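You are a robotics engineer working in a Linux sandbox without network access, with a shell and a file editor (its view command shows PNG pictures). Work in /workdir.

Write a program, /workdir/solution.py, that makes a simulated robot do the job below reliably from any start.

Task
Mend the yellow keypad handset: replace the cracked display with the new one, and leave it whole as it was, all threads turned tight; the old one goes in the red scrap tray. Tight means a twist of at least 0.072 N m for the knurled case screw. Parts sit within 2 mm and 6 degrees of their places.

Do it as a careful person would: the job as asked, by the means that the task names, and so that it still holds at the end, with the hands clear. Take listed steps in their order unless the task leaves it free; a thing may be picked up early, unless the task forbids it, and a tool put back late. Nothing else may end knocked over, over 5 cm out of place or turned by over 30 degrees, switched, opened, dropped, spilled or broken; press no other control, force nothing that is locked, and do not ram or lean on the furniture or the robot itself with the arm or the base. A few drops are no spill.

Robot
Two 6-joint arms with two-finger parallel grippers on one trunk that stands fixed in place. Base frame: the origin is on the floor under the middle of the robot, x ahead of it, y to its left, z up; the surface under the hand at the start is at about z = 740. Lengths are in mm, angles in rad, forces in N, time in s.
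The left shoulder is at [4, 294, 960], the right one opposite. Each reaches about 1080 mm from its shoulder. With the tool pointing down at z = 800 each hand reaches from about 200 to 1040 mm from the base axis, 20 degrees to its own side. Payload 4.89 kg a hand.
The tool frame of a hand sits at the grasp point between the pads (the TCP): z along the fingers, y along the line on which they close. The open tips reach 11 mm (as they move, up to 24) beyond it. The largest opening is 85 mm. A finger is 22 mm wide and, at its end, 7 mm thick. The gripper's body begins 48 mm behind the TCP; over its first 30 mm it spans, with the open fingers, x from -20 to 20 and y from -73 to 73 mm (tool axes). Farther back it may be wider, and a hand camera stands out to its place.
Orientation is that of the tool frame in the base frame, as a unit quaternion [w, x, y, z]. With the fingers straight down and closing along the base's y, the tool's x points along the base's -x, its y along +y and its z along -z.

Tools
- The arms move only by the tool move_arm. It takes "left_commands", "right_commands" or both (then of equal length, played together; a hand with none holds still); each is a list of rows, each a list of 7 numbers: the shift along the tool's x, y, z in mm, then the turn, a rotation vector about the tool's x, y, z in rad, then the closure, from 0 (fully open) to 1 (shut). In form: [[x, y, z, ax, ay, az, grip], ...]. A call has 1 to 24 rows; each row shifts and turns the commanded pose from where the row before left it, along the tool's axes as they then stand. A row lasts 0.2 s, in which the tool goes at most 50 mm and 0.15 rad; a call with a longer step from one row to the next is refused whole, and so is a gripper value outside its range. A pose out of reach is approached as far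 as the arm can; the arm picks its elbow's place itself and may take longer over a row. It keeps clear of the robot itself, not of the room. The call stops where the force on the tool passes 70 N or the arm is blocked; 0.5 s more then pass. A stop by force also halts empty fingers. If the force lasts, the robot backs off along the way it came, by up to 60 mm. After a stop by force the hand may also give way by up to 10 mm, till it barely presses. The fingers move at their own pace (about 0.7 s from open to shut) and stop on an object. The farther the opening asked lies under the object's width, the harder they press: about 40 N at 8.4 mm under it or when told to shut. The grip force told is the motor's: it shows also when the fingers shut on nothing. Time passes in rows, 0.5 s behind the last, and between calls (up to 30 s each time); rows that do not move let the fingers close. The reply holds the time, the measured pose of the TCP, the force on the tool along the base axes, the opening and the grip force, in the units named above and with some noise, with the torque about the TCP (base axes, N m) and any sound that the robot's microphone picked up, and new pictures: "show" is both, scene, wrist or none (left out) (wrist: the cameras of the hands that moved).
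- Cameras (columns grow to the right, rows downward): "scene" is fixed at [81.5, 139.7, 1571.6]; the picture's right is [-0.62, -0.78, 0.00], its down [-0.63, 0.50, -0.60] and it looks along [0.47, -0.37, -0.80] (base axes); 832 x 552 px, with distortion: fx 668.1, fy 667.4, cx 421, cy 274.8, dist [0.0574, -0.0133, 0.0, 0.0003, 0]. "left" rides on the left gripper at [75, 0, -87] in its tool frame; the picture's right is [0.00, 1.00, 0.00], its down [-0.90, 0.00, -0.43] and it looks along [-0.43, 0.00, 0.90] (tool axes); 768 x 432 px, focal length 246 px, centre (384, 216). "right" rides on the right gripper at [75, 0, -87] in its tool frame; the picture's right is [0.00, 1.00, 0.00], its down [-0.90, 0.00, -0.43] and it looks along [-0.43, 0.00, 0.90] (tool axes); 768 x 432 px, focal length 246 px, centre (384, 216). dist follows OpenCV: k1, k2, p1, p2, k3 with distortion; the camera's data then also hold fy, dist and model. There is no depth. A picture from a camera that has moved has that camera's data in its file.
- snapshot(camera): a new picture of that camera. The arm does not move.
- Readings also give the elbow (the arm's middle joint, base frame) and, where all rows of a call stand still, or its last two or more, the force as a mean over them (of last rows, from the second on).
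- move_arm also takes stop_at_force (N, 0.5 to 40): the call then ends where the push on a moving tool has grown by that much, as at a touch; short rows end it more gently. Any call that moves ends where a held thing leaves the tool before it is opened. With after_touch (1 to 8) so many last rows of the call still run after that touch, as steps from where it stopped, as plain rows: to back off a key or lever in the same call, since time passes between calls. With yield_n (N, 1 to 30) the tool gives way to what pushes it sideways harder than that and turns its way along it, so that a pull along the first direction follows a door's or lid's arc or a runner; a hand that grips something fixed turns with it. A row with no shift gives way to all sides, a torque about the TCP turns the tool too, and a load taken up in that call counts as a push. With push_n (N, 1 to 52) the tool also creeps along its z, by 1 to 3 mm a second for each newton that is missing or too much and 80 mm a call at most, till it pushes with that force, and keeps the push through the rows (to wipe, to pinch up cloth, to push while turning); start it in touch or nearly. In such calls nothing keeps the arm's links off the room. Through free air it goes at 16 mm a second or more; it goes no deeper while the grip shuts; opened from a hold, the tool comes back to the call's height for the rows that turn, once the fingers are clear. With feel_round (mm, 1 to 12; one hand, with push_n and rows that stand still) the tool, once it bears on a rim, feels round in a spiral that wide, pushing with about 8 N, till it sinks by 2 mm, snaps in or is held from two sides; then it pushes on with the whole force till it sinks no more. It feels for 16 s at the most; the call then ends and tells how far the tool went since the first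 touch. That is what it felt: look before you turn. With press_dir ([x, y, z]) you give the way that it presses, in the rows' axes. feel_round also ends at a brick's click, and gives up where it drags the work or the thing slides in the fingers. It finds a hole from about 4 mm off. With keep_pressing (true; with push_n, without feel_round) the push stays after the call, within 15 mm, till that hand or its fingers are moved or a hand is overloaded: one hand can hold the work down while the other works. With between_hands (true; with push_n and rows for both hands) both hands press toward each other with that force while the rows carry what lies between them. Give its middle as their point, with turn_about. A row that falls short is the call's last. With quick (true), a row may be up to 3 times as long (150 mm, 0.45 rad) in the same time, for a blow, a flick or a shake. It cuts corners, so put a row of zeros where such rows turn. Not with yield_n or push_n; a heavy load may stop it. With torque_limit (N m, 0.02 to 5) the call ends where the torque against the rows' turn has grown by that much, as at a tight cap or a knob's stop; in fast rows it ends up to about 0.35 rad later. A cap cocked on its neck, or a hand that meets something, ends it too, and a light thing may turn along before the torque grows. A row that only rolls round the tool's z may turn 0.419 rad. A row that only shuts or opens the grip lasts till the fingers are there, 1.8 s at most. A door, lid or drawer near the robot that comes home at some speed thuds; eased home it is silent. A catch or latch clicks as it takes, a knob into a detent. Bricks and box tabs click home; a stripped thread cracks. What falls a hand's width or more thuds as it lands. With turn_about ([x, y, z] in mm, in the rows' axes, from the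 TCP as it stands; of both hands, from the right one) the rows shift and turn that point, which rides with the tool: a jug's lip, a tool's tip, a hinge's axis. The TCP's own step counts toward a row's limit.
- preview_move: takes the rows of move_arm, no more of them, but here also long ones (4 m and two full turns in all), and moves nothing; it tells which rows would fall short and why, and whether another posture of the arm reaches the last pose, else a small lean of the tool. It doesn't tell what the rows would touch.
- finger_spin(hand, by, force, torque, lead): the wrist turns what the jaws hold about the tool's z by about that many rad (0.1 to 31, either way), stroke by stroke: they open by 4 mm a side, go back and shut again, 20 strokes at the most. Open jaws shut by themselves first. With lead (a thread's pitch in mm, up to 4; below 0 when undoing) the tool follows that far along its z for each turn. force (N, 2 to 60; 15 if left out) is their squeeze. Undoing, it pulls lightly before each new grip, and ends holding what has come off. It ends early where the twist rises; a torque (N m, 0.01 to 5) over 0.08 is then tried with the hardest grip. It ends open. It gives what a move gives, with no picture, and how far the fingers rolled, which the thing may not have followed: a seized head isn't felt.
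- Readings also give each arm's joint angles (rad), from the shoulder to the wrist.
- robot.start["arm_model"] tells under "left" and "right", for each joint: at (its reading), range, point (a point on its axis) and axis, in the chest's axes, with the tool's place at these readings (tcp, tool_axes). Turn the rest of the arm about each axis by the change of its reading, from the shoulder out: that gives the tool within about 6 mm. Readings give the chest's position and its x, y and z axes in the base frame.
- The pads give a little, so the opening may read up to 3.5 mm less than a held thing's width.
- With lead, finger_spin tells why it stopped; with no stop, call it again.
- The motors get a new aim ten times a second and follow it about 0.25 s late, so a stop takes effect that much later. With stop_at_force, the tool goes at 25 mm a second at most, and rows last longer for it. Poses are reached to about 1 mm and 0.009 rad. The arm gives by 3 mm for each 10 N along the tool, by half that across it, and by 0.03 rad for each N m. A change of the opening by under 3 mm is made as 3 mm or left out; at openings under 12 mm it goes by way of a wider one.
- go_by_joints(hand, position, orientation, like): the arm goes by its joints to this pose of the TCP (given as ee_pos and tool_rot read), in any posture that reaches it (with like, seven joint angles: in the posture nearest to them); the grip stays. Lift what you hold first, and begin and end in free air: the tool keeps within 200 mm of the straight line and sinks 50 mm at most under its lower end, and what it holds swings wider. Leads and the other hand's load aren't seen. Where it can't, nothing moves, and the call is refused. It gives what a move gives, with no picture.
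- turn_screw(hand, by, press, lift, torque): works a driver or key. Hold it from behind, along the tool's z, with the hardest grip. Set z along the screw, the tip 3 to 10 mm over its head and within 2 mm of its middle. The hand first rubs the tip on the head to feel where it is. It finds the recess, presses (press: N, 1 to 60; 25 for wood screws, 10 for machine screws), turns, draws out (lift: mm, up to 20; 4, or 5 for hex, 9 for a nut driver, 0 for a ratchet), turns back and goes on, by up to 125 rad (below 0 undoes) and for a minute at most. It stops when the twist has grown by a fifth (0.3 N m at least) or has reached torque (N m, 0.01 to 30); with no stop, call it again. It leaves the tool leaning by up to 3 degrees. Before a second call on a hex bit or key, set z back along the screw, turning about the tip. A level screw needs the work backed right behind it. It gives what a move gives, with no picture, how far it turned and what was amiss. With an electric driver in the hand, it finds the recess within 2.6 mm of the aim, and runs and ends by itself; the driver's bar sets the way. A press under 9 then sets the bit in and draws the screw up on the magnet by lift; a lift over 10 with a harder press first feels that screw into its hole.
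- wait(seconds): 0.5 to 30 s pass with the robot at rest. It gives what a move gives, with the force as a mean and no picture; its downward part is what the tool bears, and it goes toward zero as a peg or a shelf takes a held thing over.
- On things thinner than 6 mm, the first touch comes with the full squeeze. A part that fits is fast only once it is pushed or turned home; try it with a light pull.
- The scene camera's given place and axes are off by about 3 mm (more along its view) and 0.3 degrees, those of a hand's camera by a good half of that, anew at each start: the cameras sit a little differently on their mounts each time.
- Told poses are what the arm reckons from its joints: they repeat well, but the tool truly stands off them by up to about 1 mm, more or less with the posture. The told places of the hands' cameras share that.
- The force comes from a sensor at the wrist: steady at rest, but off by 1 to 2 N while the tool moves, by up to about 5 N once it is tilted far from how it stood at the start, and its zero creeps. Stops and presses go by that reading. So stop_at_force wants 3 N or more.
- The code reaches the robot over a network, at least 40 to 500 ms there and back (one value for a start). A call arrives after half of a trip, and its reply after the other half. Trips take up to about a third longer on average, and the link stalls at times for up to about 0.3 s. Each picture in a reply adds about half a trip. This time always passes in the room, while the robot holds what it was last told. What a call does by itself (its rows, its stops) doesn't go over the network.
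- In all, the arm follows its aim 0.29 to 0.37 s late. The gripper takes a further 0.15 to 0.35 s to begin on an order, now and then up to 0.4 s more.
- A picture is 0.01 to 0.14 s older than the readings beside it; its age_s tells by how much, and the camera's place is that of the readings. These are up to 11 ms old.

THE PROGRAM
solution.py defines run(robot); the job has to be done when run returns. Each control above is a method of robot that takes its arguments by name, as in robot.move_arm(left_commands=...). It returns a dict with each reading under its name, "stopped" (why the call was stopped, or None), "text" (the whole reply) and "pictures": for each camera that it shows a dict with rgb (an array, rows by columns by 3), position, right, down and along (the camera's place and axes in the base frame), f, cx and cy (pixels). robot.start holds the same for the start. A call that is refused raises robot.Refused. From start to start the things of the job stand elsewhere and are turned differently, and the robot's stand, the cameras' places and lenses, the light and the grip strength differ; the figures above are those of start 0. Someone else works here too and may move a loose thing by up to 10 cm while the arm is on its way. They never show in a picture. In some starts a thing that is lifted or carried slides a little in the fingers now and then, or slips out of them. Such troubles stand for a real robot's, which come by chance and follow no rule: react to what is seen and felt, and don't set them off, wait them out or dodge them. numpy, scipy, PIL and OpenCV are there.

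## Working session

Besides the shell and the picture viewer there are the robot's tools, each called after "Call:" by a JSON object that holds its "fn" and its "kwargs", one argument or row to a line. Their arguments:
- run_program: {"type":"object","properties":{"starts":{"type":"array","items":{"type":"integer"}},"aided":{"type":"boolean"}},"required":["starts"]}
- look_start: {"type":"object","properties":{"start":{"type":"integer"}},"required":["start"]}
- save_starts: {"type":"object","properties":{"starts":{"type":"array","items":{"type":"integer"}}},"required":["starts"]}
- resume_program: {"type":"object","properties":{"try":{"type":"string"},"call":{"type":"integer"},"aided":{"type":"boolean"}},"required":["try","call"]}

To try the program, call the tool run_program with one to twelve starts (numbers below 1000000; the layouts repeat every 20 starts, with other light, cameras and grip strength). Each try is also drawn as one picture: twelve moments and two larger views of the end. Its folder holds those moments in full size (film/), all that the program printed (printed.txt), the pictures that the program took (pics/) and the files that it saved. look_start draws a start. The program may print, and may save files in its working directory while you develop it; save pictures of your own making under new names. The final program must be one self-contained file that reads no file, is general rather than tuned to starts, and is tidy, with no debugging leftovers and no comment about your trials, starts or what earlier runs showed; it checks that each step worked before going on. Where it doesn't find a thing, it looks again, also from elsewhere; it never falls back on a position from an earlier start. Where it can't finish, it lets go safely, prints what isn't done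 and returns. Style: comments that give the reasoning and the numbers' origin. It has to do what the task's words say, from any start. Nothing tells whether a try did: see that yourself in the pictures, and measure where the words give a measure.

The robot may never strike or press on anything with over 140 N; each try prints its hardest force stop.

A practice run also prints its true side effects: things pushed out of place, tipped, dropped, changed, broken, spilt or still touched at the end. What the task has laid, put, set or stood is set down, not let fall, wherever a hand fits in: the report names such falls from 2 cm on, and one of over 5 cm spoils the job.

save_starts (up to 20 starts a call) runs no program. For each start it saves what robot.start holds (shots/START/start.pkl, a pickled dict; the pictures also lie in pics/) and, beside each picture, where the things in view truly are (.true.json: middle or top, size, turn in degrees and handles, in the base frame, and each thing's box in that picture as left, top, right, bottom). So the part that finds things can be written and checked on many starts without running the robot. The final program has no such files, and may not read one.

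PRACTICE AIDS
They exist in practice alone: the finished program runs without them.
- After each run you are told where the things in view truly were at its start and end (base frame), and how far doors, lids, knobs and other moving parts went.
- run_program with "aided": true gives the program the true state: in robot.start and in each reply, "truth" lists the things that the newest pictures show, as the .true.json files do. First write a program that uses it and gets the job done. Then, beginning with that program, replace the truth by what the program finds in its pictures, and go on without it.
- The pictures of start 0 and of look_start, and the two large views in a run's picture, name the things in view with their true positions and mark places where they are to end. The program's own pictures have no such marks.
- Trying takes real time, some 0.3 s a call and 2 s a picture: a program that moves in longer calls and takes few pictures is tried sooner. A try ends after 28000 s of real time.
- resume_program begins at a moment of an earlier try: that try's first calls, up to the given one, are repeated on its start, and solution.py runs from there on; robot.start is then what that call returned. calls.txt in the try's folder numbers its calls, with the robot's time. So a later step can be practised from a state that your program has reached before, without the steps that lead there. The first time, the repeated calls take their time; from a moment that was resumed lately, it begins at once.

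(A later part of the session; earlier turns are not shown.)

```bash
cd /workdir; cat src/job.py
```

```text
from vision import *
from models import *
from hand import *

# --------------------------------------------------------------------------- the job

TIGHT = 0.092                 # N m: the 0.072 asked for, plus twice the scatter of a mean of four readings
LOOK = 50.0                   # TCP above the handset's body: the fingertips pass 7 mm over the screw heads
RIB = 2.0                     # height of the ribs that hold the parts in their seats
STROKE_GAP = 22.0             # opening in which the fingers turn freely round a screw head
THREAD = 2.8                  # a screw that its thread has just taken stands this much higher than a tight one
ACROSS = flat(0, 0, 0, -np.pi / 2)   # turned so, the fingers hide least of the handset from the camera

# Ribs cover half of a seated display's sides, except for a gap of 9 mm at its upper end. Leaning by
# 20 degrees, the fingers (22 mm wide) get one corner down into that gap and stay clear of the ribs.
CORNER_GRIP = pose((20.2, 0, 0.5), (0, np.radians(20), 0)) @ pose((-11, 0, finger_reach(44)))


class Thing:
    """Something that is known by its edges; `at` is the pose in which it was last seen."""

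    def __init__(self, name, edges, period=2 * np.pi, proof=0.6):
        self.name, self.edges = name, edges
        self.period = period          # the turn after which it looks the same
        self.proof = proof            # share of its edges that must fit at a new place; more for plain shapes
        self.at = None
        self.twin = None              # another thing that looks like it


class Part(Thing):
    """A thing that is carried, always by its two long sides."""

    def __init__(self, name, edges, width, seat, tips, stand=(0, 0, 5), grip_x=0.0, hover=4.0, carry=17.0,
                 **looks):
        super().__init__(name, edges, **looks)
        self.width = width
        self.seat = flat(*seat)       # its place in the handset's frame
        self.stand = flat(*stand)     # its place on the spares board
        self.tips = tips              # the fingertips' height above its underside
        self.grip = flat(grip_x, 0, tips + finger_reach(width))   # the hand's pose in its frame
        self.hover = hover            # from this height on it may meet something on its way into the seat
        self.carry = carry            # height above the handset's body: clear of all, yet under 5 cm from the bench
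        self.held = None              # its pose in the hand's frame, while it is held


class Job:
    def __init__(self, robot):
        self.robot = robot
        self.hand = Hand(robot, 'right')
        self.handset = Thing('handset', np.vstack([COVER_EDGES, CRADLE_EDGES, shifted(KEYPAD_EDGES, (-28, 0, 5))]))
        self.board = Thing('spares board', BOARD_EDGES)
        self.block = Thing('screw block', BLOCK_EDGES, np.pi, proof=0.8)
        self.tray = Thing('scrap tray', TRAY_EDGES, np.pi, proof=0.5)
        # The fingers ride off a part unless they cover 2.5 mm of its side, so thin ones are taken low.
        # Cover and retainer are shells: their rims hang 10 and 4 mm below the tops of their stands.
        self.cover = Part('cover', COVER_EDGES, 58, (0, 0, 0), 3.0, stand=(55, 50, 9), hover=13.0)
        self.retainer = Part('retainer', RETAINER_EDGES, 50, (0, 0, 0), 1.8, stand=(73, -50, 12), grip_x=-5.0,
                             hover=7.0)
        self.keypad = Part('keypad', KEYPAD_EDGES, 42, (-28, 0, 5), 1.4)
        self.earpiece = Part('earpiece', EARPIECE_EDGES, 22, (47, 0, 5), 0.8, period=np.pi)
        self.old = Part('cracked display', DISPLAY_EDGES, 44, (20, 0, 0), 0.8)
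        self.new = Part('new display', DISPLAY_EDGES, 44, (20, 0, 0), 0.8, stand=(-100, -60, 12))
        self.screws = [Part(f'{end} screw', SCREW_EDGES, 14, (x, 0, COVER_TOP), 1.4, carry=25.0, period=0, proof=0.8)
                       for end, x in zip(('lower', 'upper'), SCREW_X)]
        for one, other in ((self.old, self.new), self.screws):
            one.twin, other.twin = other, one
        self.bench = BENCH
        self.carried = None

    # ----------------------------------------------------------------------- finding things

    def above(self, T, height=LOOK):
        return at_height(levelled(T), self.bench + BODY_TOP + height)

    def surfaces(self, part):
        """Where the part can lie: poses of the surfaces and their half sizes, the upper ones first."""
        return [(raised(self.handset.at, part.seat[2, 3]), (68, 29)),
                (raised(self.block.at, 12), (17, 38)),
                (raised(self.tray.at, 4), (55, 65)),
                (self.board.at @ part.stand, (20, 15)),
                (raised(self.board.at, 5), (145, 100)),
                (flat(0, 0, self.bench), (np.inf, np.inf))]

    def support(self, part, T):
        """The height at which the part would lie at that place."""
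        return next(top[2, 3] for top, half in self.surfaces(part) if np.all(np.abs((inv(top) @ T)[:2, 3]) < half))

    def recognise(self, view, thing, reach, near=None):
        """Looks for the thing within reach of its last place, and notes where it is."""
        if thing.twin:
            view.hide(thing.edges, thing.twin.at)
        near, is_part = levelled(thing.at if near is None else near), isinstance(thing, Part)
        heights = [near[2, 3]]
        if is_part:
            near = at_height(near, self.support(thing, near))
            heights = sorted({top[2, 3] for top, _ in self.surfaces(thing)}, key=lambda z: abs(z - near[2, 3]))
        best, T = -1.0, near

        def try_pose(guess, spread=LEVEL, doubt=0.0):
            nonlocal best, T
            fitted, share = view.fit(thing.edges, guess, spread)
            # A pose in which nothing is known to bear the part has to fit clearly better.
            if is_part and (abs(fitted[2, 3] - self.support(thing, fitted)) > 0.7 or tilt_of(fitted) > 0.02):
                doubt += 0.15
            if share - doubt > best:
                best, T = share - doubt, fitted

        try_pose(near)
        for z in heights:
            if best < 0.85:
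                try_pose(view.find(thing.edges, at_height(near, z), reach, thing.period), doubt=0.1 * (best > 0.55))
        if best < 0.8 and is_part and thing.period:
            try_pose(T, LOOSE, 0.05)
        if thing.period > np.pi:
            # The outlines are nearly symmetric, so only the finer edges tell the ends apart.
            try_pose(T @ flat(0, 0, 0, np.pi), doubt=0.03)
        # Of a thing at a new place, more has to show before it is believed.
        share, sight = (0.5, 0.25) if apart(T, near) < 5 else (thing.proof, 0.45)
        if best < share or view.in_sight(thing.edges, T) < sight:
            return False
        thing.at = T if is_part else at_height(levelled(T), near[2, 3])
        return True

    def hunt(self, thing):
        """Looks for a thing that is not at its place from three sides, then from higher up if the hand is empty."""
        x, y = thing.at[:2, 3]
        for height, reach in [(LOOK, 130)] if self.carried else [(100, 130), (220, 260)]:
            for yaw in (0, np.pi / 2, -np.pi / 2):
                self.hand.to(self.above(flat(x, y, 0, yaw), height)).arrive()
                if self.recognise(self.look(), thing, reach):
                    return
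        raise Unfinished(f'the {thing.name} is not to be found')

    def look(self):
        view = self.hand.look()
        if self.carried:
            view.hide(self.carried.edges, self.hand.at @ self.carried.held)
        return view

    def locate(self, thing):
        """Ends with the hand over the thing and its pose measured from there, where errors matter least."""
        for _ in range(4):
            before = thing.at
            self.hand.to(self.above(self.hand.aim, max(LOOK, self.hand.aim[2, 3] - self.bench - BODY_TOP)))
            self.hand.to(self.above(before)).arrive()
            view = self.look()
            if not self.recognise(view, thing, 40):
                self.hunt(thing)
            elif apart(before, thing.at) < 8 and abs(wrap(yaw_of(before) - yaw_of(thing.at))) < 0.2:
                return view
        raise Unfinished(f'the {thing.name} is seen at another place each time')

    def survey(self, things, height, middle):
        """Finds things that stand at that height, from far above the middle and then from round it."""
        wanted = list(things)
        for dx, dy, yaw in ((0, 0, 0), (-100, -120, 0), (-50, 150, 0), (0, 0, np.pi / 2)):
            x, y = middle[0] + dx, middle[1] + dy
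            self.hand.jaws(85).to(flat(x, y, BENCH + 320, yaw), 45).arrive()
            view = self.look()
            for thing in (self.handset, *things):
                if thing in wanted and self.recognise(view, thing, 300, flat(x, y, height)):
                    wanted.remove(thing)
                if thing not in wanted:
                    view.hide(thing.edges, thing.at)
            if not wanted:
                return
        raise Unfinished('not found: ' + ', '.join(thing.name for thing in wanted))

    def gauge(self):
        """Finds the camera's true place on the hand and the handset's true pose."""
        hand, handset = self.hand, self.handset
        views = []
        for yaw in (np.pi / 2, -np.pi / 2, 0):
            hand.to(self.above(flat(*handset.at[:3, 3], yaw)), 45).arrive()
            views.append(self.look())
        edges = np.vstack([COVER_EDGES, CRADLE_EDGES])
        _, T, share = calibrate(views, edges, handset.at, 2.0)
        if share < 0.6:
            raise Mishap('the views of the handset do not agree')
        # Pictures from above cannot tell a high camera from a low bench; a touch on a screw head can.
        top = self.feel_height(T @ self.screws[0].seat @ flat(0, 0, SCREW_HEAD))
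        self.bench = top - SCREW_HEAD - COVER_TOP - BODY_TOP
        hand.mount, T, _ = calibrate(views, edges, at_height(levelled(T), self.bench + BODY_TOP), 0.01)
        # Which end is which is settled now, and the opened handset would not show it.
        handset.at, handset.edges, handset.period = levelled(T), COVER_EDGES, np.pi
        for part in (self.cover, self.retainer, self.keypad, self.earpiece, self.old, *self.screws):
            part.at = handset.at @ part.seat

    def feel_height(self, spot):
        """Touches the spot with shut fingers and returns its height."""
        hand, reach = self.hand, finger_reach(0)
        hand.jaws(0).to(self.above(spot)).to(raised(levelled(spot), reach + 5)).arrive()
        if not hand.lower(11):
            raise Unfinished('the fingers feel nothing where a screw head should be')
        hand.press()
        height = hand.at[2, 3] - reach
        hand.to(self.above(hand.aim))
        return height

    def refresh(self, view, fixture):
        """Measures a fixture anew if enough of it shows. False if it is neither at its place nor near it."""
        return view.in_sight(fixture.edges, fixture.at) < 0.3 or self.recognise(view, fixture, 130)

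    # ----------------------------------------------------------------------- carrying parts

    def holds(self, part):
        """The pads give, so the opening reads up to 3.5 mm under the width; empty fingers close further."""
        return abs(self.hand.opening - part.width + 1) < 3

    def pick(self, part):
        """Finds and takes the part, and queues a short lift."""
        hand = self.hand
        hand.jaws(part.width + 11)
        self.locate(part)
        between_ribs = part in (self.old, self.new) and apart(part.at, self.handset.at @ part.seat) < 10
        grip = CORNER_GRIP if between_ribs else part.grip
        goal = part.at @ grip
        hand.align(at_height(goal, max(hand.aim[2, 3], goal[2, 3] + 8))).to(raised(goal, 8)).go()
        depth = 8
        for _ in range(4):
            if hand.lower(depth, 2.7):
                raise Mishap(f'the fingers met something beside the {part.name}')
            miss = hand.at[2, 3] - goal[2, 3]
            if abs(miss) < 0.4:
                break
            # Steps under 1 mm are ignored by the arm, so it lands anew.
            hand.by(2)
            depth = 2 + miss / 2
        # 8.4 mm under the width gives the full grip.
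        hand.jaws(part.width - 8.5).go()
        if not self.holds(part):
            raise Mishap(f'the fingers missed the {part.name}')
        # The pads have squared the part and centred it between them.
        x, _, z = (inv(hand.at) @ part.at)[:3, 3]
        self.carried, part.held = part, pose((x, 0, z), -twist(grip)[3:])
        hand.by(6, 3)

    def in_hand(self, view, part):
        """Measures how the part lies in the fingers: it can slide and pitch, but the pads fix the rest."""
        if not self.holds(part):
            raise Mishap(f'the {part.name} slipped out')
        # A screw's outline looks the same at any pitch, and is too small to tell its height.
        now, spread = self.hand.at @ part.held, IN_PADS if part.period else UPRIGHT
        T, share = view.fit(part.edges, now, spread)
        if share < 0.7:
            for dx in (-8, -4, 0, 4, 8):
                for pitch in (-0.16, -0.08, 0, 0.08, 0.16) if part.period else (0,):
                    other, more = view.fit(part.edges, now @ pose((dx, 0, 0), (0, pitch, 0)), spread)
                    if more > share + 0.1:
                        T, share = other, more
        if share > 0.3:
            x, y, z, _, pitch, yaw = twist(inv(now) @ T)
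            # A pitch under 0.012 rad is within the scatter of the fit.
            part.held = part.held @ pose((x, y, z), (0, pitch if abs(pitch) > 0.012 else 0, yaw))

    def bring(self, part, base, spot):
        """Carries the part over a spot on a fixture and measures both. Returns the hand's goal there."""
        hand = self.hand
        hand.to(at_height(hand.aim @ part.held, self.bench + BODY_TOP + part.carry) @ inv(part.held), 12)
        for _ in range(4):
            before = base.at
            hand.to(self.above(before @ spot, part.carry) @ inv(part.held), 25).arrive()
            view = hand.look()
            self.in_hand(view, part)
            view.hide(part.edges, hand.at @ part.held)
            if not self.refresh(view, base):
                self.hunt(base)
            if apart(before, base.at) < 5:
                return base.at @ spot @ inv(part.held)
        raise Unfinished(f'the {base.name} is seen at another place each time')

    def put(self, part, base, spot):
        hand = self.hand
        for _ in range(4):
            goal = self.bring(part, base, spot)
            hand.align(at_height(goal, hand.aim[2, 3])).to(raised(goal, part.hover), 12).go()
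            hand.lower(part.hover + 3)
            hand.press()
            print('   put', part.name, twist(inv(goal) @ hand.at))
            # Higher than this it rests on something. Low fingers stop on the ribs, with the part between them.
            if hand.at[2, 3] - goal[2, 3] < (1.0 + max(RIB - part.tips, 0) if base is self.handset else 2.5):
< truncated lines 282-300 >
... its stand."""
        part.at = base.at @ spot if apart(part.at, base.at @ spot) < 3 else part.at
        view = self.locate(part)
        if base is not self.handset:
            return apart(part.at, base.at @ spot) < 12 and tilt_of(part.at) < 0.1
        T, _ = view.fit(part.edges, part.at, SEATED)
        view.hide(part.edges, T)
        self.refresh(view, base)
        off = twist(inv(base.at @ spot) @ T)
        print('   sits', part.name, off[:3], off[3:] * 1000)
        return np.hypot(*off[:2]) < 1.2 and off[2] < 1.2 and tilt_of(T) < 0.03 and abs(off[5]) < 0.03

    def move(self, part, base, spot):
        """Takes the part from where it is to the spot, and again if it slips or does not sit right."""
        for _ in range(5):
            try:
                self.pick(part)
                self.put(part, base, spot)
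            except Mishap as mishap:
                print(f'{part.name}: {mishap}')
                self.set_down()
                continue
            if self.sits(part, base, spot):
                return
            print(f'{part.name}: it does not sit right yet')
        raise Unfinished(f'the {part.name} would not go to its place')

    # ----------------------------------------------------------------------- screws

    def over_hole(self, screw, tips):
        """The hand's pose on the screw's axis, with the fingertips that far above the cover."""
        z = self.handset.at[2, 3] + COVER_TOP + tips + finger_reach(screw.width)
        return flat(*screw.at[:2, 3], z, yaw_of(self.hand.aim))

    def visit(self, screw):
        """Goes over the screw's hole in the handset and measures where that is."""
        for _ in range(4):
            screw.at = self.handset.at @ screw.seat
            self.hand.jaws(STROKE_GAP).to(self.above(screw.at @ ACROSS)).arrive()
            view, before = self.look(), screw.at
            if not self.refresh(view, self.handset):
                self.hunt(self.handset)
            screw.at = self.handset.at @ screw.seat
            if apart(screw.at, before) < 5:
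                return view
        raise Unfinished('the handset is seen at another place each time')

    def stands(self, screw, height):
        """Looks whether the screw stands upright in its hole, that far above its seat, and notes its axis."""
        T, share = self.visit(screw).fit(screw.edges, raised(screw.at, height), UPRIGHT)
        print('   stands', twist(inv(screw.at) @ T)[:3], share)
        if share < 0.6 or apart(T, screw.at) > 1.5:
            return False
        screw.at = T
        return True

    def unscrew(self, screw):
        """Turns the screw out in strokes of nearly a full turn, and ends holding it."""
        hand = self.hand
        self.visit(screw)
        hand.roll(WRIST_LIMIT - hand.wrist).to(self.over_hole(screw, 1.3), 5).rest(3).go()
        zero = hand.force[2]
        for stroke in range(1, 11):
            hand.jaws(0).roll(-WRIST_LIMIT - hand.wrist).go()
            if not self.holds(screw):
                raise Unfinished(f'the fingers do not find the {screw.name}')
            # The thread is 3 mm long at 0.5 mm a turn. While it holds, a pull lifts the handset's 2 N.
            if stroke >= 6:
                hand.by(4, 2).rest(3).go()
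                if hand.force[2] - zero > -1.1:
                    self.carried, screw.held = screw, inv(screw.grip)
                    return
                hand.by(-4, 2)
            # The fingers follow the head up, so that it can be set down on its underside later.
            hand.jaws(STROKE_GAP).to(self.over_hole(screw, min(1.3 + 0.55 * stroke, 4.5)))
            hand.roll(WRIST_LIMIT - hand.wrist).go()
        raise Unfinished(f'the {screw.name} does not come out')

    def dab(self, goal, clearance):
        """Comes down on the goal from that far above it, till it touches. Returns the hand's height there."""
        hand = self.hand
        hand.to(at_height(hand.aim, max(hand.aim[2, 3], goal[2, 3] + clearance)))
        hand.to(raised(goal, clearance), 6).go()
        hand.lower(clearance + SCREW_SHANK + 2)
        hand.press()
        return hand.at[2, 3]

    def enter_block(self, screw, spot):
        """Puts the held screw's tip into the block's hole at the spot."""
        block, gripped = self.block, screw.held
        self.bring(screw, block, spot)
        # A picture cannot tell a slide downward from one sideways; a touch beside the hole can.
        on_hole = raised(block.at @ spot, SCREW_SHANK)
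        surface = self.dab(on_hole @ flat(0, 7, 0) @ inv(gripped), 5)
        seen, screw.held = screw.held, at_height(gripped, on_hole[2, 3] - surface)
        print('   enter', twist(gripped)[:3], twist(seen)[:3], twist(screw.held)[:3])
        if apart(seen, gripped) > 1.4 or abs(screw.held[2, 3] - gripped[2, 3]) > 1.4:
            self.bring(screw, block, spot)
        # The hole takes a tip that is 0.5 mm off. A screw that has tipped in the pads points along them.
        along = [(sign * dx, 0) for dx in (1.6, 2.4, 3.2) for sign in (1, -1)]
        for dx, dy in [(0, 0), (0.8, 0), (-0.8, 0), (0, 0.8), (0, -0.8), *along]:
            goal = at_height(block.at @ spot @ flat(dx, dy, 0) @ inv(screw.held), surface)
            if self.dab(goal, 3) < surface - 1.5:
                return
        raise Mishap(f'the {screw.name} does not find its hole')

    def park(self, screw):
        """Stands the held screw in its hole in the block."""
        spot = flat(0, 20 * np.sign(screw.seat[0, 3]), 12)
        for _ in range(3):
            try:
                self.enter_block(screw, spot)
                break
            except Mishap as mishap:
                print(f'{screw.name}: {mishap}')
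                if not self.holds(screw):
                    break
        self.let_go()
        screw.at = self.block.at @ spot
        self.hand.to(self.above(screw.at)).arrive()
        if not self.recognise(self.look(), screw, 10) or apart(screw.at, self.block.at @ spot) > 2.5:
            raise Unfinished(f'the {screw.name} is not in the block')

    def take_screw(self, screw):
        """Grips the screw crosswise first, which centres it between the pads in both directions."""
        hand = self.hand
        hand.jaws(STROKE_GAP)
        # The block is loose, and takes the screws along if it is moved.
        in_block = inv(self.block.at) @ screw.at
        self.locate(self.block)
        screw.at = self.block.at @ in_block
        self.locate(screw)
        goal = levelled(screw.at) @ screw.grip
        hand.to(raised(goal, 8)).roll(np.pi / 2).go()
        if hand.lower(8, 2.7):
            raise Mishap(f'the fingers met something beside the {screw.name}')
        hand.jaws(0).jaws(STROKE_GAP).roll(-np.pi / 2).jaws(0).go()
        if not self.holds(screw):
            raise Mishap(f'the fingers missed the {screw.name}')
        self.carried, screw.held = screw, flat(0, 0, screw.at[2, 3] - hand.at[2, 3])
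        hand.by(8, 4)

    def insert(self, screw):
        """Lets the held screw slide from the pads into its hole, with its tip right over the hole's mouth.

        If it were still gripped when the thread takes it, it would jerk the light handset into line,
        and the loose parts inside would jump their ribs.
        """
        goal = self.bring(screw, self.handset, raised(screw.seat, SCREW_SHANK + 0.3) @ ACROSS)
        print('   insert', twist(screw.held)[:3])
        if np.hypot(*screw.held[:2, 3]) > 0.9:
            raise Mishap(f'the {screw.name} has slid in the fingers')
        self.hand.settle(goal)
        self.let_go()

    def set_upright(self, screw):
        """Closes the fingers crosswise on a screw that leans in its hole."""
        hand = self.hand
        hand.jaws(32).to(self.over_hole(screw, 12)).go()
        if not hand.lower(10.5):
            for _ in range(3):
                hand.jaws(screw.width - 1).jaws(32).roll(-np.pi / 2)
        hand.to(self.above(hand.aim), 10)

    def tighten(self, screw, slack):
        """Turns the screw in till it is tight, the first slack rad of that in long strokes."""
        hand = self.hand
        idle, twists = [], []
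        turned = twisted = 0.0
        while turned < slack + 19 and twisted < TIGHT:
            if not idle or hand.wrist > WRIST_LIMIT - 0.3:
                hand.jaws(STROKE_GAP).roll(-WRIST_LIMIT - hand.wrist).to(self.over_hole(screw, 2.5), 5).rest().go()
                idle.append(hand.torque)
                # The fingers go down 1.2 mm, more than a stroke takes, so they never pull on the thread.
                hand.jaws(0).by(-1.2)
            # Near the end the twist is read after each short turn, at once, as it fades when the fingers
            # rest. They slip at 0.12 N m, which spares the thread.
            step = min(max(slack - turned, 0.35), WRIST_LIMIT - hand.wrist)
            hand.roll(step).go()
            turned += step
            if not self.holds(screw):
                raise Unfinished(f'the fingers lost the {screw.name}')
            twists.append(hand.torque)
            twisted = np.sum(twists[-4:]) / 4 - np.mean(idle)
        hand.jaws(STROKE_GAP).to(self.above(hand.aim), 10)
        print(f'{screw.name}: twist {twisted:.3f} N m after {turned:.1f} rad')
        if twisted < TIGHT:
            raise Unfinished(f'the {screw.name} does not get tight')

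    def fasten(self, screw):
        for _ in range(4):
            try:
                self.take_screw(screw)
                self.insert(screw)
                break
            except Mishap as mishap:
                print(f'{screw.name}: {mishap}')
                if self.carried and self.holds(screw):
                    self.park(screw)
                else:
                    self.let_go()
        else:
            raise Unfinished(f'the {screw.name} would not go into its hole')
        for _ in range(3):
            if self.stands(screw, THREAD):
                # The head seats after 30 rad or more.
                return self.tighten(screw, 29)
            print(f'{screw.name}: it does not stand in its hole')
            self.set_upright(screw)
        raise Unfinished(f'the {screw.name} is not in its hole')

    def is_home(self, screw):
        """Feels whether the head is as low as it was before the repair."""
        head = self.handset.at @ screw.seat @ flat(0, 0, SCREW_HEAD) @ ACROSS
        proud = self.feel_height(head) - head[2, 3]
        print(f'{screw.name}: head {proud:+.1f} mm against before')
        return proud < 1.0

    def lies_right(self):
        """Looks down into the closed handset: is the cover flat, and the display still between its ribs?"""
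        hand, handset = self.hand, self.handset
        # This puts the camera over the window's upper end, from where it sees under the lower edge.
        hand.to(self.above(handset.at @ flat(48, -70, 0) @ ACROSS)).arrive()
        view = self.look()
        T, share = view.fit(COVER_EDGES, handset.at, SEATED)

        def orange(ys):
            strips = [[(x, y, 4) for y in ys] for x in np.arange(1.0, 4.1, 0.5)]
            return np.mean(view.sample(view.rgb, view.project(apply(T, strips))) @ ORANGE, 1)

        # A seated display's tab is hidden by the retainer; it shows once the display is 1 mm out.
        tab = orange(np.arange(-7, 8)) - orange([-15, -14, -13, -12, 12, 13, 14, 15])
        print('   lies', twist(inv(handset.at) @ T)[:3], twist(T)[3:] * 1000, share, tab)
        return tilt_of(T) < 0.012 and tab.max() < 0.08

    # ----------------------------------------------------------------------- the steps

    def find_handset(self):
        Hand(self.robot, 'left').to(flat(450, 300, 1060)).arrive()
        for _ in range(3):
            self.survey([self.handset], BENCH + BODY_TOP, (600, -240))   # the middle of the right hand's reach
            try:
                return self.gauge()
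            except Mishap as mishap:
                print(f'handset: {mishap}')
        raise Unfinished('the handset cannot be measured')

    def find_fixtures(self):
        # The camera looks forward, so the hand stays a little short of the handset.
        self.survey([self.board, self.block, self.tray], self.bench, self.handset.at[:2, 3] - (70, 0))
        self.new.at = self.board.at @ self.new.stand

    def take_out_screws(self):
        for screw in self.screws:
            self.unscrew(screw)
            self.park(screw)

    def open_case(self):
        self.move(self.cover, self.board, self.cover.stand)
        self.handset.edges = SHELL_EDGES
        self.move(self.retainer, self.board, self.retainer.stand)
        self.handset.edges = BODY_EDGES

    def scrap_old_display(self):
        self.move(self.old, self.tray, flat(0, 0, 4))

    def fit_new_display(self):
        self.new.at = self.board.at @ self.new.stand
        self.move(self.new, self.handset, self.new.seat)

    def fit_retainer(self):
        self.handset.edges = SHELL_EDGES
        self.move(self.retainer, self.handset, self.retainer.seat)
        # Keypad and earpiece have ridden on the retainer.
        for part in (self.keypad, self.earpiece):
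            part.at = self.handset.at @ part.seat
            if not self.sits(part, self.handset, part.seat):
                self.move(part, self.handset, part.seat)

    def fit_cover(self):
        self.move(self.cover, self.handset, self.cover.seat)
        self.handset.edges = COVER_EDGES

    def fasten_screws(self):
        for screw in self.screws:
            self.fasten(screw)
            print(self.is_home(screw), self.lies_right())
        # The second screw may have drawn the cover down a little further under the first.
        self.stands(self.screws[0], 0)
        self.tighten(self.screws[0], 0)

    def steps(self):
        return [('find and measure the handset', self.find_handset),
                ('find spares board, screw block and scrap tray', self.find_fixtures),
                ('take out the case screws', self.take_out_screws),
                ('lift off cover and retainer', self.open_case),
                ('put the cracked display in the scrap tray', self.scrap_old_display),
                ('fit the new display', self.fit_new_display),
                ('put back retainer, keypad and earpiece', self.fit_retainer),
                ('put back the cover', self.fit_cover),
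                ('turn the case screws tight', self.fasten_screws)]

    def withdraw(self):
        """Sets down whatever is still held, and takes the hand up and clear."""
        hand = self.hand
        hand.go()
        self.set_down()
        hand.to(at_height(hand.aim, max(hand.aim[2, 3], self.bench + 200))).arrive()


def run(robot):
    job = Job(robot)
    steps = job.steps()
    try:
        while steps:
            steps[0][1]()
            print('done:', steps.pop(0)[0])
    except (Unfinished, Mishap, robot.Refused) as trouble:
        print(f'stopped: {trouble}. Not done: ' + '; '.join(name for name, _ in steps))
    job.withdraw()
```

```bash
cd /workdir; sed -n 268,305p src/job.py; cat src/models.py
```

```text
            if apart(before, base.at) < 5:
                return base.at @ spot @ inv(part.held)
        raise Unfinished(f'the {base.name} is seen at another place each time')

    def put(self, part, base, spot):
        hand = self.hand
        for _ in range(4):
            goal = self.bring(part, base, spot)
            hand.align(at_height(goal, hand.aim[2, 3])).to(raised(goal, part.hover), 12).go()
            hand.lower(part.hover + 3)
            hand.press()
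            print('   put', part.name, twist(inv(goal) @ hand.at))
            # Higher than this it rests on something. Low fingers stop on the ribs, with the part between them.
            if hand.at[2, 3] - goal[2, 3] < (1.0 + max(RIB - part.tips, 0) if base is self.handset else 2.5):
                break
        self.let_go()

    def let_go(self):
        """Opens the fingers and queues the way up. The part is then to be looked for under them."""
        hand, part = self.hand, self.carried
        if part:
            part.at, self.carried = levelled(hand.at @ part.held), None
        hand.jaws(hand.opening + 11).to(at_height(hand.aim, max(hand.aim[2, 3], self.bench + BODY_TOP + LOOK)), 15)

    def set_down(self):
        """Frees the hand after a mishap, without letting fall what it may still hold."""
        hand, part = self.hand, self.carried
        if part and self.holds(part):
            hand.lower((hand.at @ part.held)[2, 3] - self.bench + 3, 2.5)
        self.let_go()

    def sits(self, part, base, spot):
        """Looks whether the part lies at its spot: flat in its seat, or well on its stand."""
        part.at = base.at @ spot if apart(part.at, base.at @ spot) < 3 else part.at
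        view = self.locate(part)
        if base is not self.handset:
            return apart(part.at, base.at @ spot) < 12 and tilt_of(part.at) < 0.1
        T, _ = view.fit(part.edges, part.at, SEATED)
from vision import *

# --------------------------------------------------------------------------- the things of the job
# Sizes are in mm, measured in close-up pictures. A part's frame has its origin in the middle of its
# underside, and x runs from the keypad's end of the handset to the earpiece's end. The handset's own
# frame lies in the top face of its black body, where display, retainer and cover all rest.

BENCH = 740.0                 # from the robot's description; a touch on the handset refines it
BODY_TOP = 22.0               # above the bench
COVER_TOP = 11.5
SCREW_X = (-61.0, 61.0)
SCREW_HEAD = 7.1              # height of the knurled head; a screw's origin lies under it
SCREW_SHANK = 6.0

CRADLE_EDGES = np.vstack([outline((0, 0, -13.9), (171.9, 93.9), -ORANGE, 6.3, spacing=4)]
                         + [disc((x, y, -12.9), 6, PALE, spacing=2) for x in (-79, 79) for y in (-40, 40)])
COVER_EDGES = np.vstack([outline((0, 0, COVER_TOP), (136.1, 58.1), YELLOW, 7.4, wall=COVER_TOP, spacing=3),
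                         outline((21, 0, COVER_TOP), (39.7, 37.7), YELLOW, hole=True, spacing=3),
                         outline((-28, 0, COVER_TOP), (40.4, 39.2), YELLOW, hole=True, spacing=3)])
BOSS_EDGES = np.vstack([disc((x, 0, 10), size, colour, hole=hole, spacing=1.2) for x in SCREW_X
                        for size, colour, hole in ((10.2, YELLOW, False), (3.9, LIGHT, True))])
SHELL_EDGES = np.vstack([outline((0, 0, 0), (136, 58.1), ORANGE, 7.4, wall=10, spacing=4), BOSS_EDGES])
BODY_EDGES = np.vstack([SHELL_EDGES, outline((0, 0, 0.2), (102, 46.1), GREEN, 2, spacing=3)])
RETAINER_EDGES = np.vstack([outline((0, 0, 5.2), (106.5, 50.2), ANY, 2, spacing=3),
                            outline((21, 0, 5.2), (39.8, 37.7), ANY, hole=True, spacing=3)])
KEYPAD_EDGES = np.vstack([outline((x, y, 7.2), (6.2, 10.9), LIGHT, spacing=4)
                          for x in (-16, -8, 0, 8) for y in (-13, 0, 13)]
                         + [outline((16, y, 7.2), (6.2, 10.9), colour, spacing=2)
                            for y, colour in ((-13, RED), (13, GREEN))])
EARPIECE_EDGES = np.vstack([outline((0, 0, 4), (8.6, 22.1), RED, 1, wall=4, spacing=1.5),
                            outline((0, 0, 4), (3, 15.2), RED, hole=True, spacing=1.5)])
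TAB_EDGES = outline((-21.6, 0, 4), (2.7, 18.1), ORANGE, spacing=0.8)
DISPLAY_EDGES = np.vstack([outline((0, 0, 4), (45.8, 43.8), ANY, spacing=3), TAB_EDGES])
SCREW_EDGES = disc((0, 0, SCREW_HEAD), 13.5, ANY, wall=SCREW_HEAD, spacing=0.7)
BLOCK_EDGES = outline((0, 0, 12), (34.2, 76.2), WHITE, 3.5, spacing=3)
TRAY_EDGES = outline((0, 0, 22), (109.5, 129.7), RED, 10, wall=12, spacing=5)   # its wall tapers, so less of it shows
BOARD_EDGES = np.vstack([outline((0, 0, 5), (290, 200), GREEN, 9, spacing=8),
                         outline((55, 50, 19), (112, 30), LIGHT, spacing=5),
                         outline((73, -50, 16), (94, 32), LIGHT, spacing=5),
                         outline((-100, 50, 12), (28, 28), LIGHT, spacing=5),
                         outline((-30, -50, 12), (8, 18), LIGHT, spacing=5)])
```

```bash
cd /workdir; cat src/vision.py
```

```text
import cv2
import numpy as np
from scipy.spatial.transform import Rotation


# --------------------------------------------------------------------------- poses

def pose(xyz=(0, 0, 0), turn=(0, 0, 0)):
    """4 x 4 pose from a place and a rotation vector."""
    T = np.eye(4)
    T[:3, :3] = Rotation.from_rotvec(turn).as_matrix()
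    T[:3, 3] = xyz
    return T


def flat(x, y, z, yaw=0.0):
    return pose((x, y, z), (0, 0, yaw))


def inv(T):
    return np.linalg.inv(T)


def apply(T, points):
    return np.asarray(points, float) @ T[:3, :3].T + T[:3, 3]


def twist(T):
    """Shift and rotation vector of a pose, as six numbers."""
    return np.r_[T[:3, 3], Rotation.from_matrix(T[:3, :3]).as_rotvec()]


def yaw_of(T):
    return float(np.arctan2(T[1, 0], T[0, 0]))


def tilt_of(T):
    return float(np.arccos(np.clip(T[2, 2], -1, 1)))


def levelled(T):
    return flat(*T[:3, 3], yaw_of(T))


def raised(T, dz):
    return pose((0, 0, dz)) @ T


def at_height(T, z):
    return raised(T, z - T[2, 3])


def apart(A, B):
    """The distance between two poses, seen from above."""
    return float(np.linalg.norm(A[:2, 3] - B[:2, 3]))


def wrap(angle):
    return (angle + np.pi) % (2 * np.pi) - np.pi


def finger_reach(opening):
    """How far the fingertips stand beyond the TCP: they ride on links 57 mm long."""
    return np.sqrt(57.15 ** 2 - (opening / 2 - 4.9) ** 2) - 32.8


# --------------------------------------------------------------------------- edge models

# Colour differences (weights of R, G, B) that rise across an edge from outside to inside.
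LIGHT = np.array([1, 1, 1]) / 3
YELLOW = np.array([0.5, 0.5, -1])
GREEN = np.array([-1.0, 1, 0])
RED = np.array([1, -0.5, -0.5])
ORANGE = np.array([1.0, 0, -1])
PALE = np.array([1.0, 0, 0])  # white on the blue cradle
WHITE = np.array([0, 0, 1.0]) # white on the beige bench
ANY = np.zeros(3)             # for outlines whose background varies: any change of colour counts


def outline(centre, size, colour, radius=0.0, wall=0.0, hole=False, spacing=2.0):
    """Edge samples round a level, rounded rectangle (a circle where the radius is half the size).

    A row holds the point, the outward normal in the plane, the colour weights and the height of the
    side wall below the point. Where that wall faces the camera, its foot is the edge that shows.
    """
    a, b = size[0] / 2 - radius, size[1] / 2 - radius
    samples = []
    for k, (far, half) in enumerate(((a, b), (b, a), (a, b), (b, a))):
        out = np.array([np.cos(k * np.pi / 2), np.sin(k * np.pi / 2)])
        along = np.array([-out[1], out[0]])
        usable = half - (0 if radius else min(1.0, half / 2))   # blur rounds sharp corners off
        count = int(np.ceil(2 * usable / spacing))
        for s in (np.arange(count) + 0.5) / max(count, 1) * 2 - 1:
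            samples.append(((far + radius) * out + s * usable * along, out))
        count = int(np.ceil(radius * np.pi / 2 / spacing))
        for t in (np.arange(count) + 0.5) / max(count, 1) * np.pi / 2:
            normal = np.cos(t) * out + np.sin(t) * along
            samples.append((far * out + half * along + radius * normal, normal))
    sign = -1 if hole else 1
    return np.array([[centre[0] + p[0], centre[1] + p[1], centre[2], *(sign * n), *colour, wall]
                     for p, n in samples])


def disc(centre, diameter, colour, wall=0.0, hole=False, spacing=1.5):
    return outline(centre, (diameter, diameter), colour, diameter / 2, wall, hole, spacing)


def shifted(edges, xyz):
    edges = edges.copy()
    edges[:, :3] += xyz
    return edges


def edge_points(edges, T, eye):
    """The samples as seen from the eye: points in the part's frame, and normals in the base frame."""
    points = edges[:, :3].copy()
    normals = np.c_[edges[:, 3:5], np.zeros(len(edges))] @ T[:3, :3].T
    facing = np.sum((eye - apply(T, points)) * normals, 1) > 0
    points[facing, 2] -= edges[facing, 8]
    return points, normals


# --------------------------------------------------------------------------- pictures

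GAMMA = 2.0

# How far a pose may be off its guess (mm along x, y, z and rad about them).
LEVEL = (2, 2, 0.15, 0.001, 0.001, 0.03)
SEATED = (1, 1, 1, 0.015, 0.015, 0.015)
LOOSE = (3, 3, 6, 0.08, 0.08, 0.05)
IN_PADS = (2, 0.7, 0.8, 0.004, 0.02, 0.008)
UPRIGHT = (2, 1, 0.01, 0.001, 0.001, 0.001)


class View:
    """A picture of the hand camera, with the camera's pose and the part of it that the gripper hides."""

    def __init__(self, picture, tool, opening, mount=None):
        # The told places of camera and tool err differently. Things are wanted where the tool finds
        # them, so the camera's place is reckoned from the TCP: the mount leads from there to the lens.
        axes = np.column_stack([picture[k] for k in ('right', 'down', 'along')])
        self.anchor = pose(tool[:3, 3], Rotation.from_matrix(axes).as_rotvec())
        self.mount = pose(apply(inv(self.anchor), picture['position'])) if mount is None else mount
        self.camera = self.anchor @ self.mount
        self.tool = tool
        self.focal = np.array([picture['f'], picture.get('fy', picture['f'])])
        self.centre = np.array([picture['cx'], picture['cy']]) - 0.5
        rgb = picture['rgb'].astype(np.float32)
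        self.free = self._free_of_gripper(rgb.shape[:2], opening)
        # Contrast thresholds are given for a picture whose bright quarter begins at 1.
        rgb /= max(np.percentile(rgb[self.free > 0].mean(1), 75), 1.0)
        self.rgb = cv2.GaussianBlur(rgb, (0, 0), 0.6)
        # The lens blurs light, not pixel values: in those, bright things look bigger than they are.
        self.light = cv2.GaussianBlur(rgb ** GAMMA, (0, 0), 0.6)

    def project(self, points, camera=None):
        local = apply(inv(self.camera if camera is None else camera), points)
        return self.centre + self.focal * local[..., :2] / np.maximum(local[..., 2:], 1.0)

    def sample(self, image, pixels):
        pixels = pixels.astype(np.float32)
        return cv2.remap(image, pixels[..., 0], pixels[..., 1], cv2.INTER_LINEAR, borderValue=0)

    def _free_of_gripper(self, shape, opening):
        free = np.full(shape, 1, np.uint8)
        tip, inner = finger_reach(opening), opening / 2
        for side in (-1, 1):
            pad = [(x, y, z) for x in (-11, 11) for y in (inner, inner + 7.5) for z in (tip, tip - 38)]
            links = [(x, y, z) for x in (-14, 14) for y, z in
                     ((inner + 5, tip - 45), (inner + 26, tip - 43))]
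            links += [(x, y, -62) for x in (-20, 20) for y in (16, 66)]
            for box in (pad, links):
                pixels = self.project(apply(self.tool, np.array(box) * (1, side, 1)))
                cv2.fillConvexPoly(free, cv2.convexHull(np.round(pixels).astype(np.int32)), 0)
        palm = [(x, y, z) for x in (-20, 20) for y in (-30, 30) for z in (-57, -70)]
        pixels = self.project(apply(self.tool, palm))
        cv2.fillConvexPoly(free, cv2.convexHull(np.round(pixels).astype(np.int32)), 0)
        # The margin covers the error of the camera's told mount.
        return cv2.erode(free, np.ones((9, 9), np.uint8), borderValue=0).astype(np.float32)

    def hide(self, edges, T):
        """Leaves out of account what a thing covers, so that its edges aren't taken for another's."""
        feet = edges[:, :3] * (1, 1, 0)
        pixels = self.project(apply(T, np.vstack([edges[:, :3], feet])))
        hull = cv2.convexHull(np.round(pixels).astype(np.int32))
        cv2.fillConvexPoly(self.free, hull, 0)
        cv2.polylines(self.free, [hull], True, 0, 5)

    def in_sight(self, edges, T):
        """The share of the samples that the picture would show."""
        return self.sample(self.free, self.project(apply(T, edges[:, :3]))[None]).mean()

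    def find_edges(self, edges, T, reach):
        """Looks across each sample for its edge, up to reach pixels either way.

        Returns the samples in sight: their points, the edge's normal and place in the picture, and
        whether one was found.
        """
        points, normals = edge_points(edges, T, self.camera[:3, 3])
        world = apply(T, points)
        at = self.project(world)
        tangent = self.project(world + 0.1 * np.cross(T[:3, 2], normals)) - at
        tangent /= np.linalg.norm(tangent, axis=1, keepdims=True) + 1e-9
        across = np.c_[tangent[:, 1], -tangent[:, 0]]
        across *= np.sign(np.sum(across * (self.project(world + 0.1 * normals) - at), 1))[:, None]
        seen = self.sample(self.free, at[None])[0] > 0.99
        offsets = np.arange(-reach - 1.5, reach + 1.51, 0.5)
        line = at[:, None] + offsets[None, :, None] * across[:, None]

        def steps(image):
            profile = sum(self.sample(image, line + s * tangent[:, None]) for s in (-1, 0, 1)) / 3
            change, colours = profile[:, :-4] - profile[:, 4:], edges[:, 5:8]
            return np.where(colours.any(1)[:, None], np.einsum('nkc,nc->nk', change, colours),
                            np.sqrt(np.mean(change ** 2, 2)))

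        step, contrast = steps(self.light), steps(self.rgb)[:, 1:-1]
        left, mid, right = step[:, :-2], step[:, 1:-1], step[:, 2:]
        offsets = offsets[3:-3]
        # Of the peaks, a near one is preferred unless a far one is much stronger.
        worth = np.where((mid >= left) & (mid > right) & (contrast > 0.03),
                         np.sqrt(np.abs(contrast)) / (1 + (offsets / reach) ** 2), 0)
        rows, best = np.arange(len(at)), worth.argmax(1)
        left, mid, right = left[rows, best], mid[rows, best], right[rows, best]
        found = worth[rows, best] > 0
        fine = np.where(found, 0.25 * (right - left) / np.maximum(2 * mid - left - right, 1e-6), 0)
        place = at + (offsets[best] + fine)[:, None] * across
        return points[seen], across[seen], place[seen], found[seen]

    def fit(self, edges, T, spread, reaches=(4, 2.5, 1.5, 1.5)):
        """Refines a part's pose by its edges. Spread: how far each of the six numbers may be off.

        Returns the pose and the share of the samples in sight that lie on an edge.
        """
        start, change = T, np.zeros(6)
        for reach in reaches:
            points, across, place, found = self.find_edges(edges, T, reach)
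            if found.sum() < 6:
                return T, 0.0

            def misses(c):
                at = self.project(apply(start @ pose(c[:3], c[3:]), points[found]))
                return np.sum((at - place[found]) * across[found], 1)

            change = robust_solve(misses, change, spread, reach)
            T = start @ pose(change[:3], change[3:])
        return T, np.sum(np.abs(misses(change)) < 0.7) / max(len(points), 0.3 * len(edges))

    def search(self, edges, centre, reach, yaws, cell):
        """The level pose within reach of the centre (and at its height) that suits the edges best."""
        cells = int(np.ceil(reach / cell))
        margin = int(np.ceil(np.hypot(edges[:, 0], edges[:, 1]).max() / cell)) + 1
        axis = np.arange(-cells - margin, cells + margin + 1) * cell
        grid = np.stack([*np.meshgrid(axis, axis, indexing='ij'), np.zeros((len(axis),) * 2)], -1) + centre
        blur = max(0.5, 0.5 * cell * self.focal[0] / np.linalg.norm(self.camera[:3, 3] - centre))
        smooth = cv2.GaussianBlur(self.rgb, (0, 0), blur)
        maps = {}

        def slopes(height, colour):
            """Unit gradients of a top view at that height, as complex numbers; faint ones count for less."""
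            if (height, colour) not in maps:
                pixels = self.project(grid + (0, 0, height))
                gx, gy = np.gradient(cv2.GaussianBlur(self.sample(smooth, pixels), (0, 0), 0.8), axis=(0, 1))
                slope = gx + 1j * gy
                # Squaring doubles the angle, which drops an edge's sign.
                slope = slope @ np.float32(colour) if any(colour) else np.mean(slope ** 2, 2)
                faint = 0.02 if any(colour) else 0.02 ** 2
                maps[height, colour] = slope * (self.sample(self.free, pixels) > 0.99) / (np.abs(slope) + faint)
            return maps[height, colour]

        best, size = (-np.inf, None), 2 * cells + 1
        for yaw in yaws:
            T = flat(*centre, yaw)
            points, normals = edge_points(edges, T, self.camera[:3, 3])
            corners = np.round((apply(T, points) - centre)[:, :2] / cell).astype(int) + margin
            score = np.zeros((size, size), np.float32)
            for (i, j), point, normal, edge in zip(corners, points, normals, edges):
                inward = complex(-normal[0], normal[1]) ** (1 if edge[5:8].any() else 2)
                score += (inward * slopes(point[2], tuple(edge[5:8]))[i:i + size, j:j + size]).real
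            i, j = np.unravel_index(score.argmax(), score.shape)
            if score[i, j] > best[0]:
                best = score[i, j], flat(*(centre + np.array([i - cells, j - cells, 0]) * cell), yaw)
        return best[1]

    def find(self, edges, near, reach, period):
        """Searches coarsely through all turns that look different, then finely round the best."""
        size = np.hypot(edges[:, 0], edges[:, 1]).max()
        cell = np.clip(min(reach / 30, size / 8), 1, 3)
        # One step of the turn moves the farthest edge by two cells.
        step = 2 * cell / size
        turns = np.arange(-period / 2, period / 2, step) if period else np.zeros(1)
        T = self.search(edges, near[:3, 3], reach, yaw_of(near) + turns, cell)
        turns = step * np.linspace(-0.75, 0.75, 7) if period else turns
        return self.search(edges, T[:3, 3], 2 * cell, yaw_of(T) + turns, max(cell / 3, 0.7))


def robust_solve(misses, start, spread, reach):
    """Least squares on misses in pixels, with outliers faded out and each unknown held near zero."""
    x, spread = np.array(start, float), np.array(spread, float)
    for scale in np.geomspace(max(reach, 0.5), max(reach / 4, 0.4), 4):
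        now = misses(x)
        slope = np.column_stack([(misses(x + 1e-3 * d) - now) / 1e-3 for d in np.diag(spread)])
        # Neighbouring samples err alike, so each counts as good to a pixel only.
        weight = 1 / (1 + (now / scale) ** 2) ** 2
        normal = slope.T @ (weight[:, None] * slope) + np.eye(len(x))
        x -= spread * np.linalg.solve(normal, slope.T @ (weight * now) + x / spread)
    return x


def calibrate(views, edges, T, height_spread):
    """The camera's true mount and the pose of a level thing, from views of it from all round.

    The thing stays put while the camera's error turns with the hand, which tells the two apart.
    """
    sightings = [view.find_edges(edges, view.fit(edges, view.find(edges, T, 15, 0), LOOSE)[0], 1.5)
                 for view in views]

    def misses(c):
        thing, mount = T @ pose(c[6:9], c[9:]), views[0].mount @ pose(c[:3], c[3:6])
        return np.concatenate([np.sum((view.project(apply(thing, points), view.anchor @ mount) - place)
                                      * across, 1)[found]
                               for view, (points, across, place, found) in zip(views, sightings)])

    x, spread = np.zeros(12), [1.5, 1.5, 2.5, 0.004, 0.004, 0.004, 3, 3, height_spread, 0.002, 0.002, 0.03]
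    for reach in (30, 7, 1.5, 1.5):
        x = robust_solve(misses, x, spread, reach)
    share = np.sum(np.abs(misses(x)) < 0.7) / sum(len(found) for *_, found in sightings)
    return views[0].mount @ pose(x[:3], x[3:6]), T @ pose(x[6:9], x[9:]), share
```

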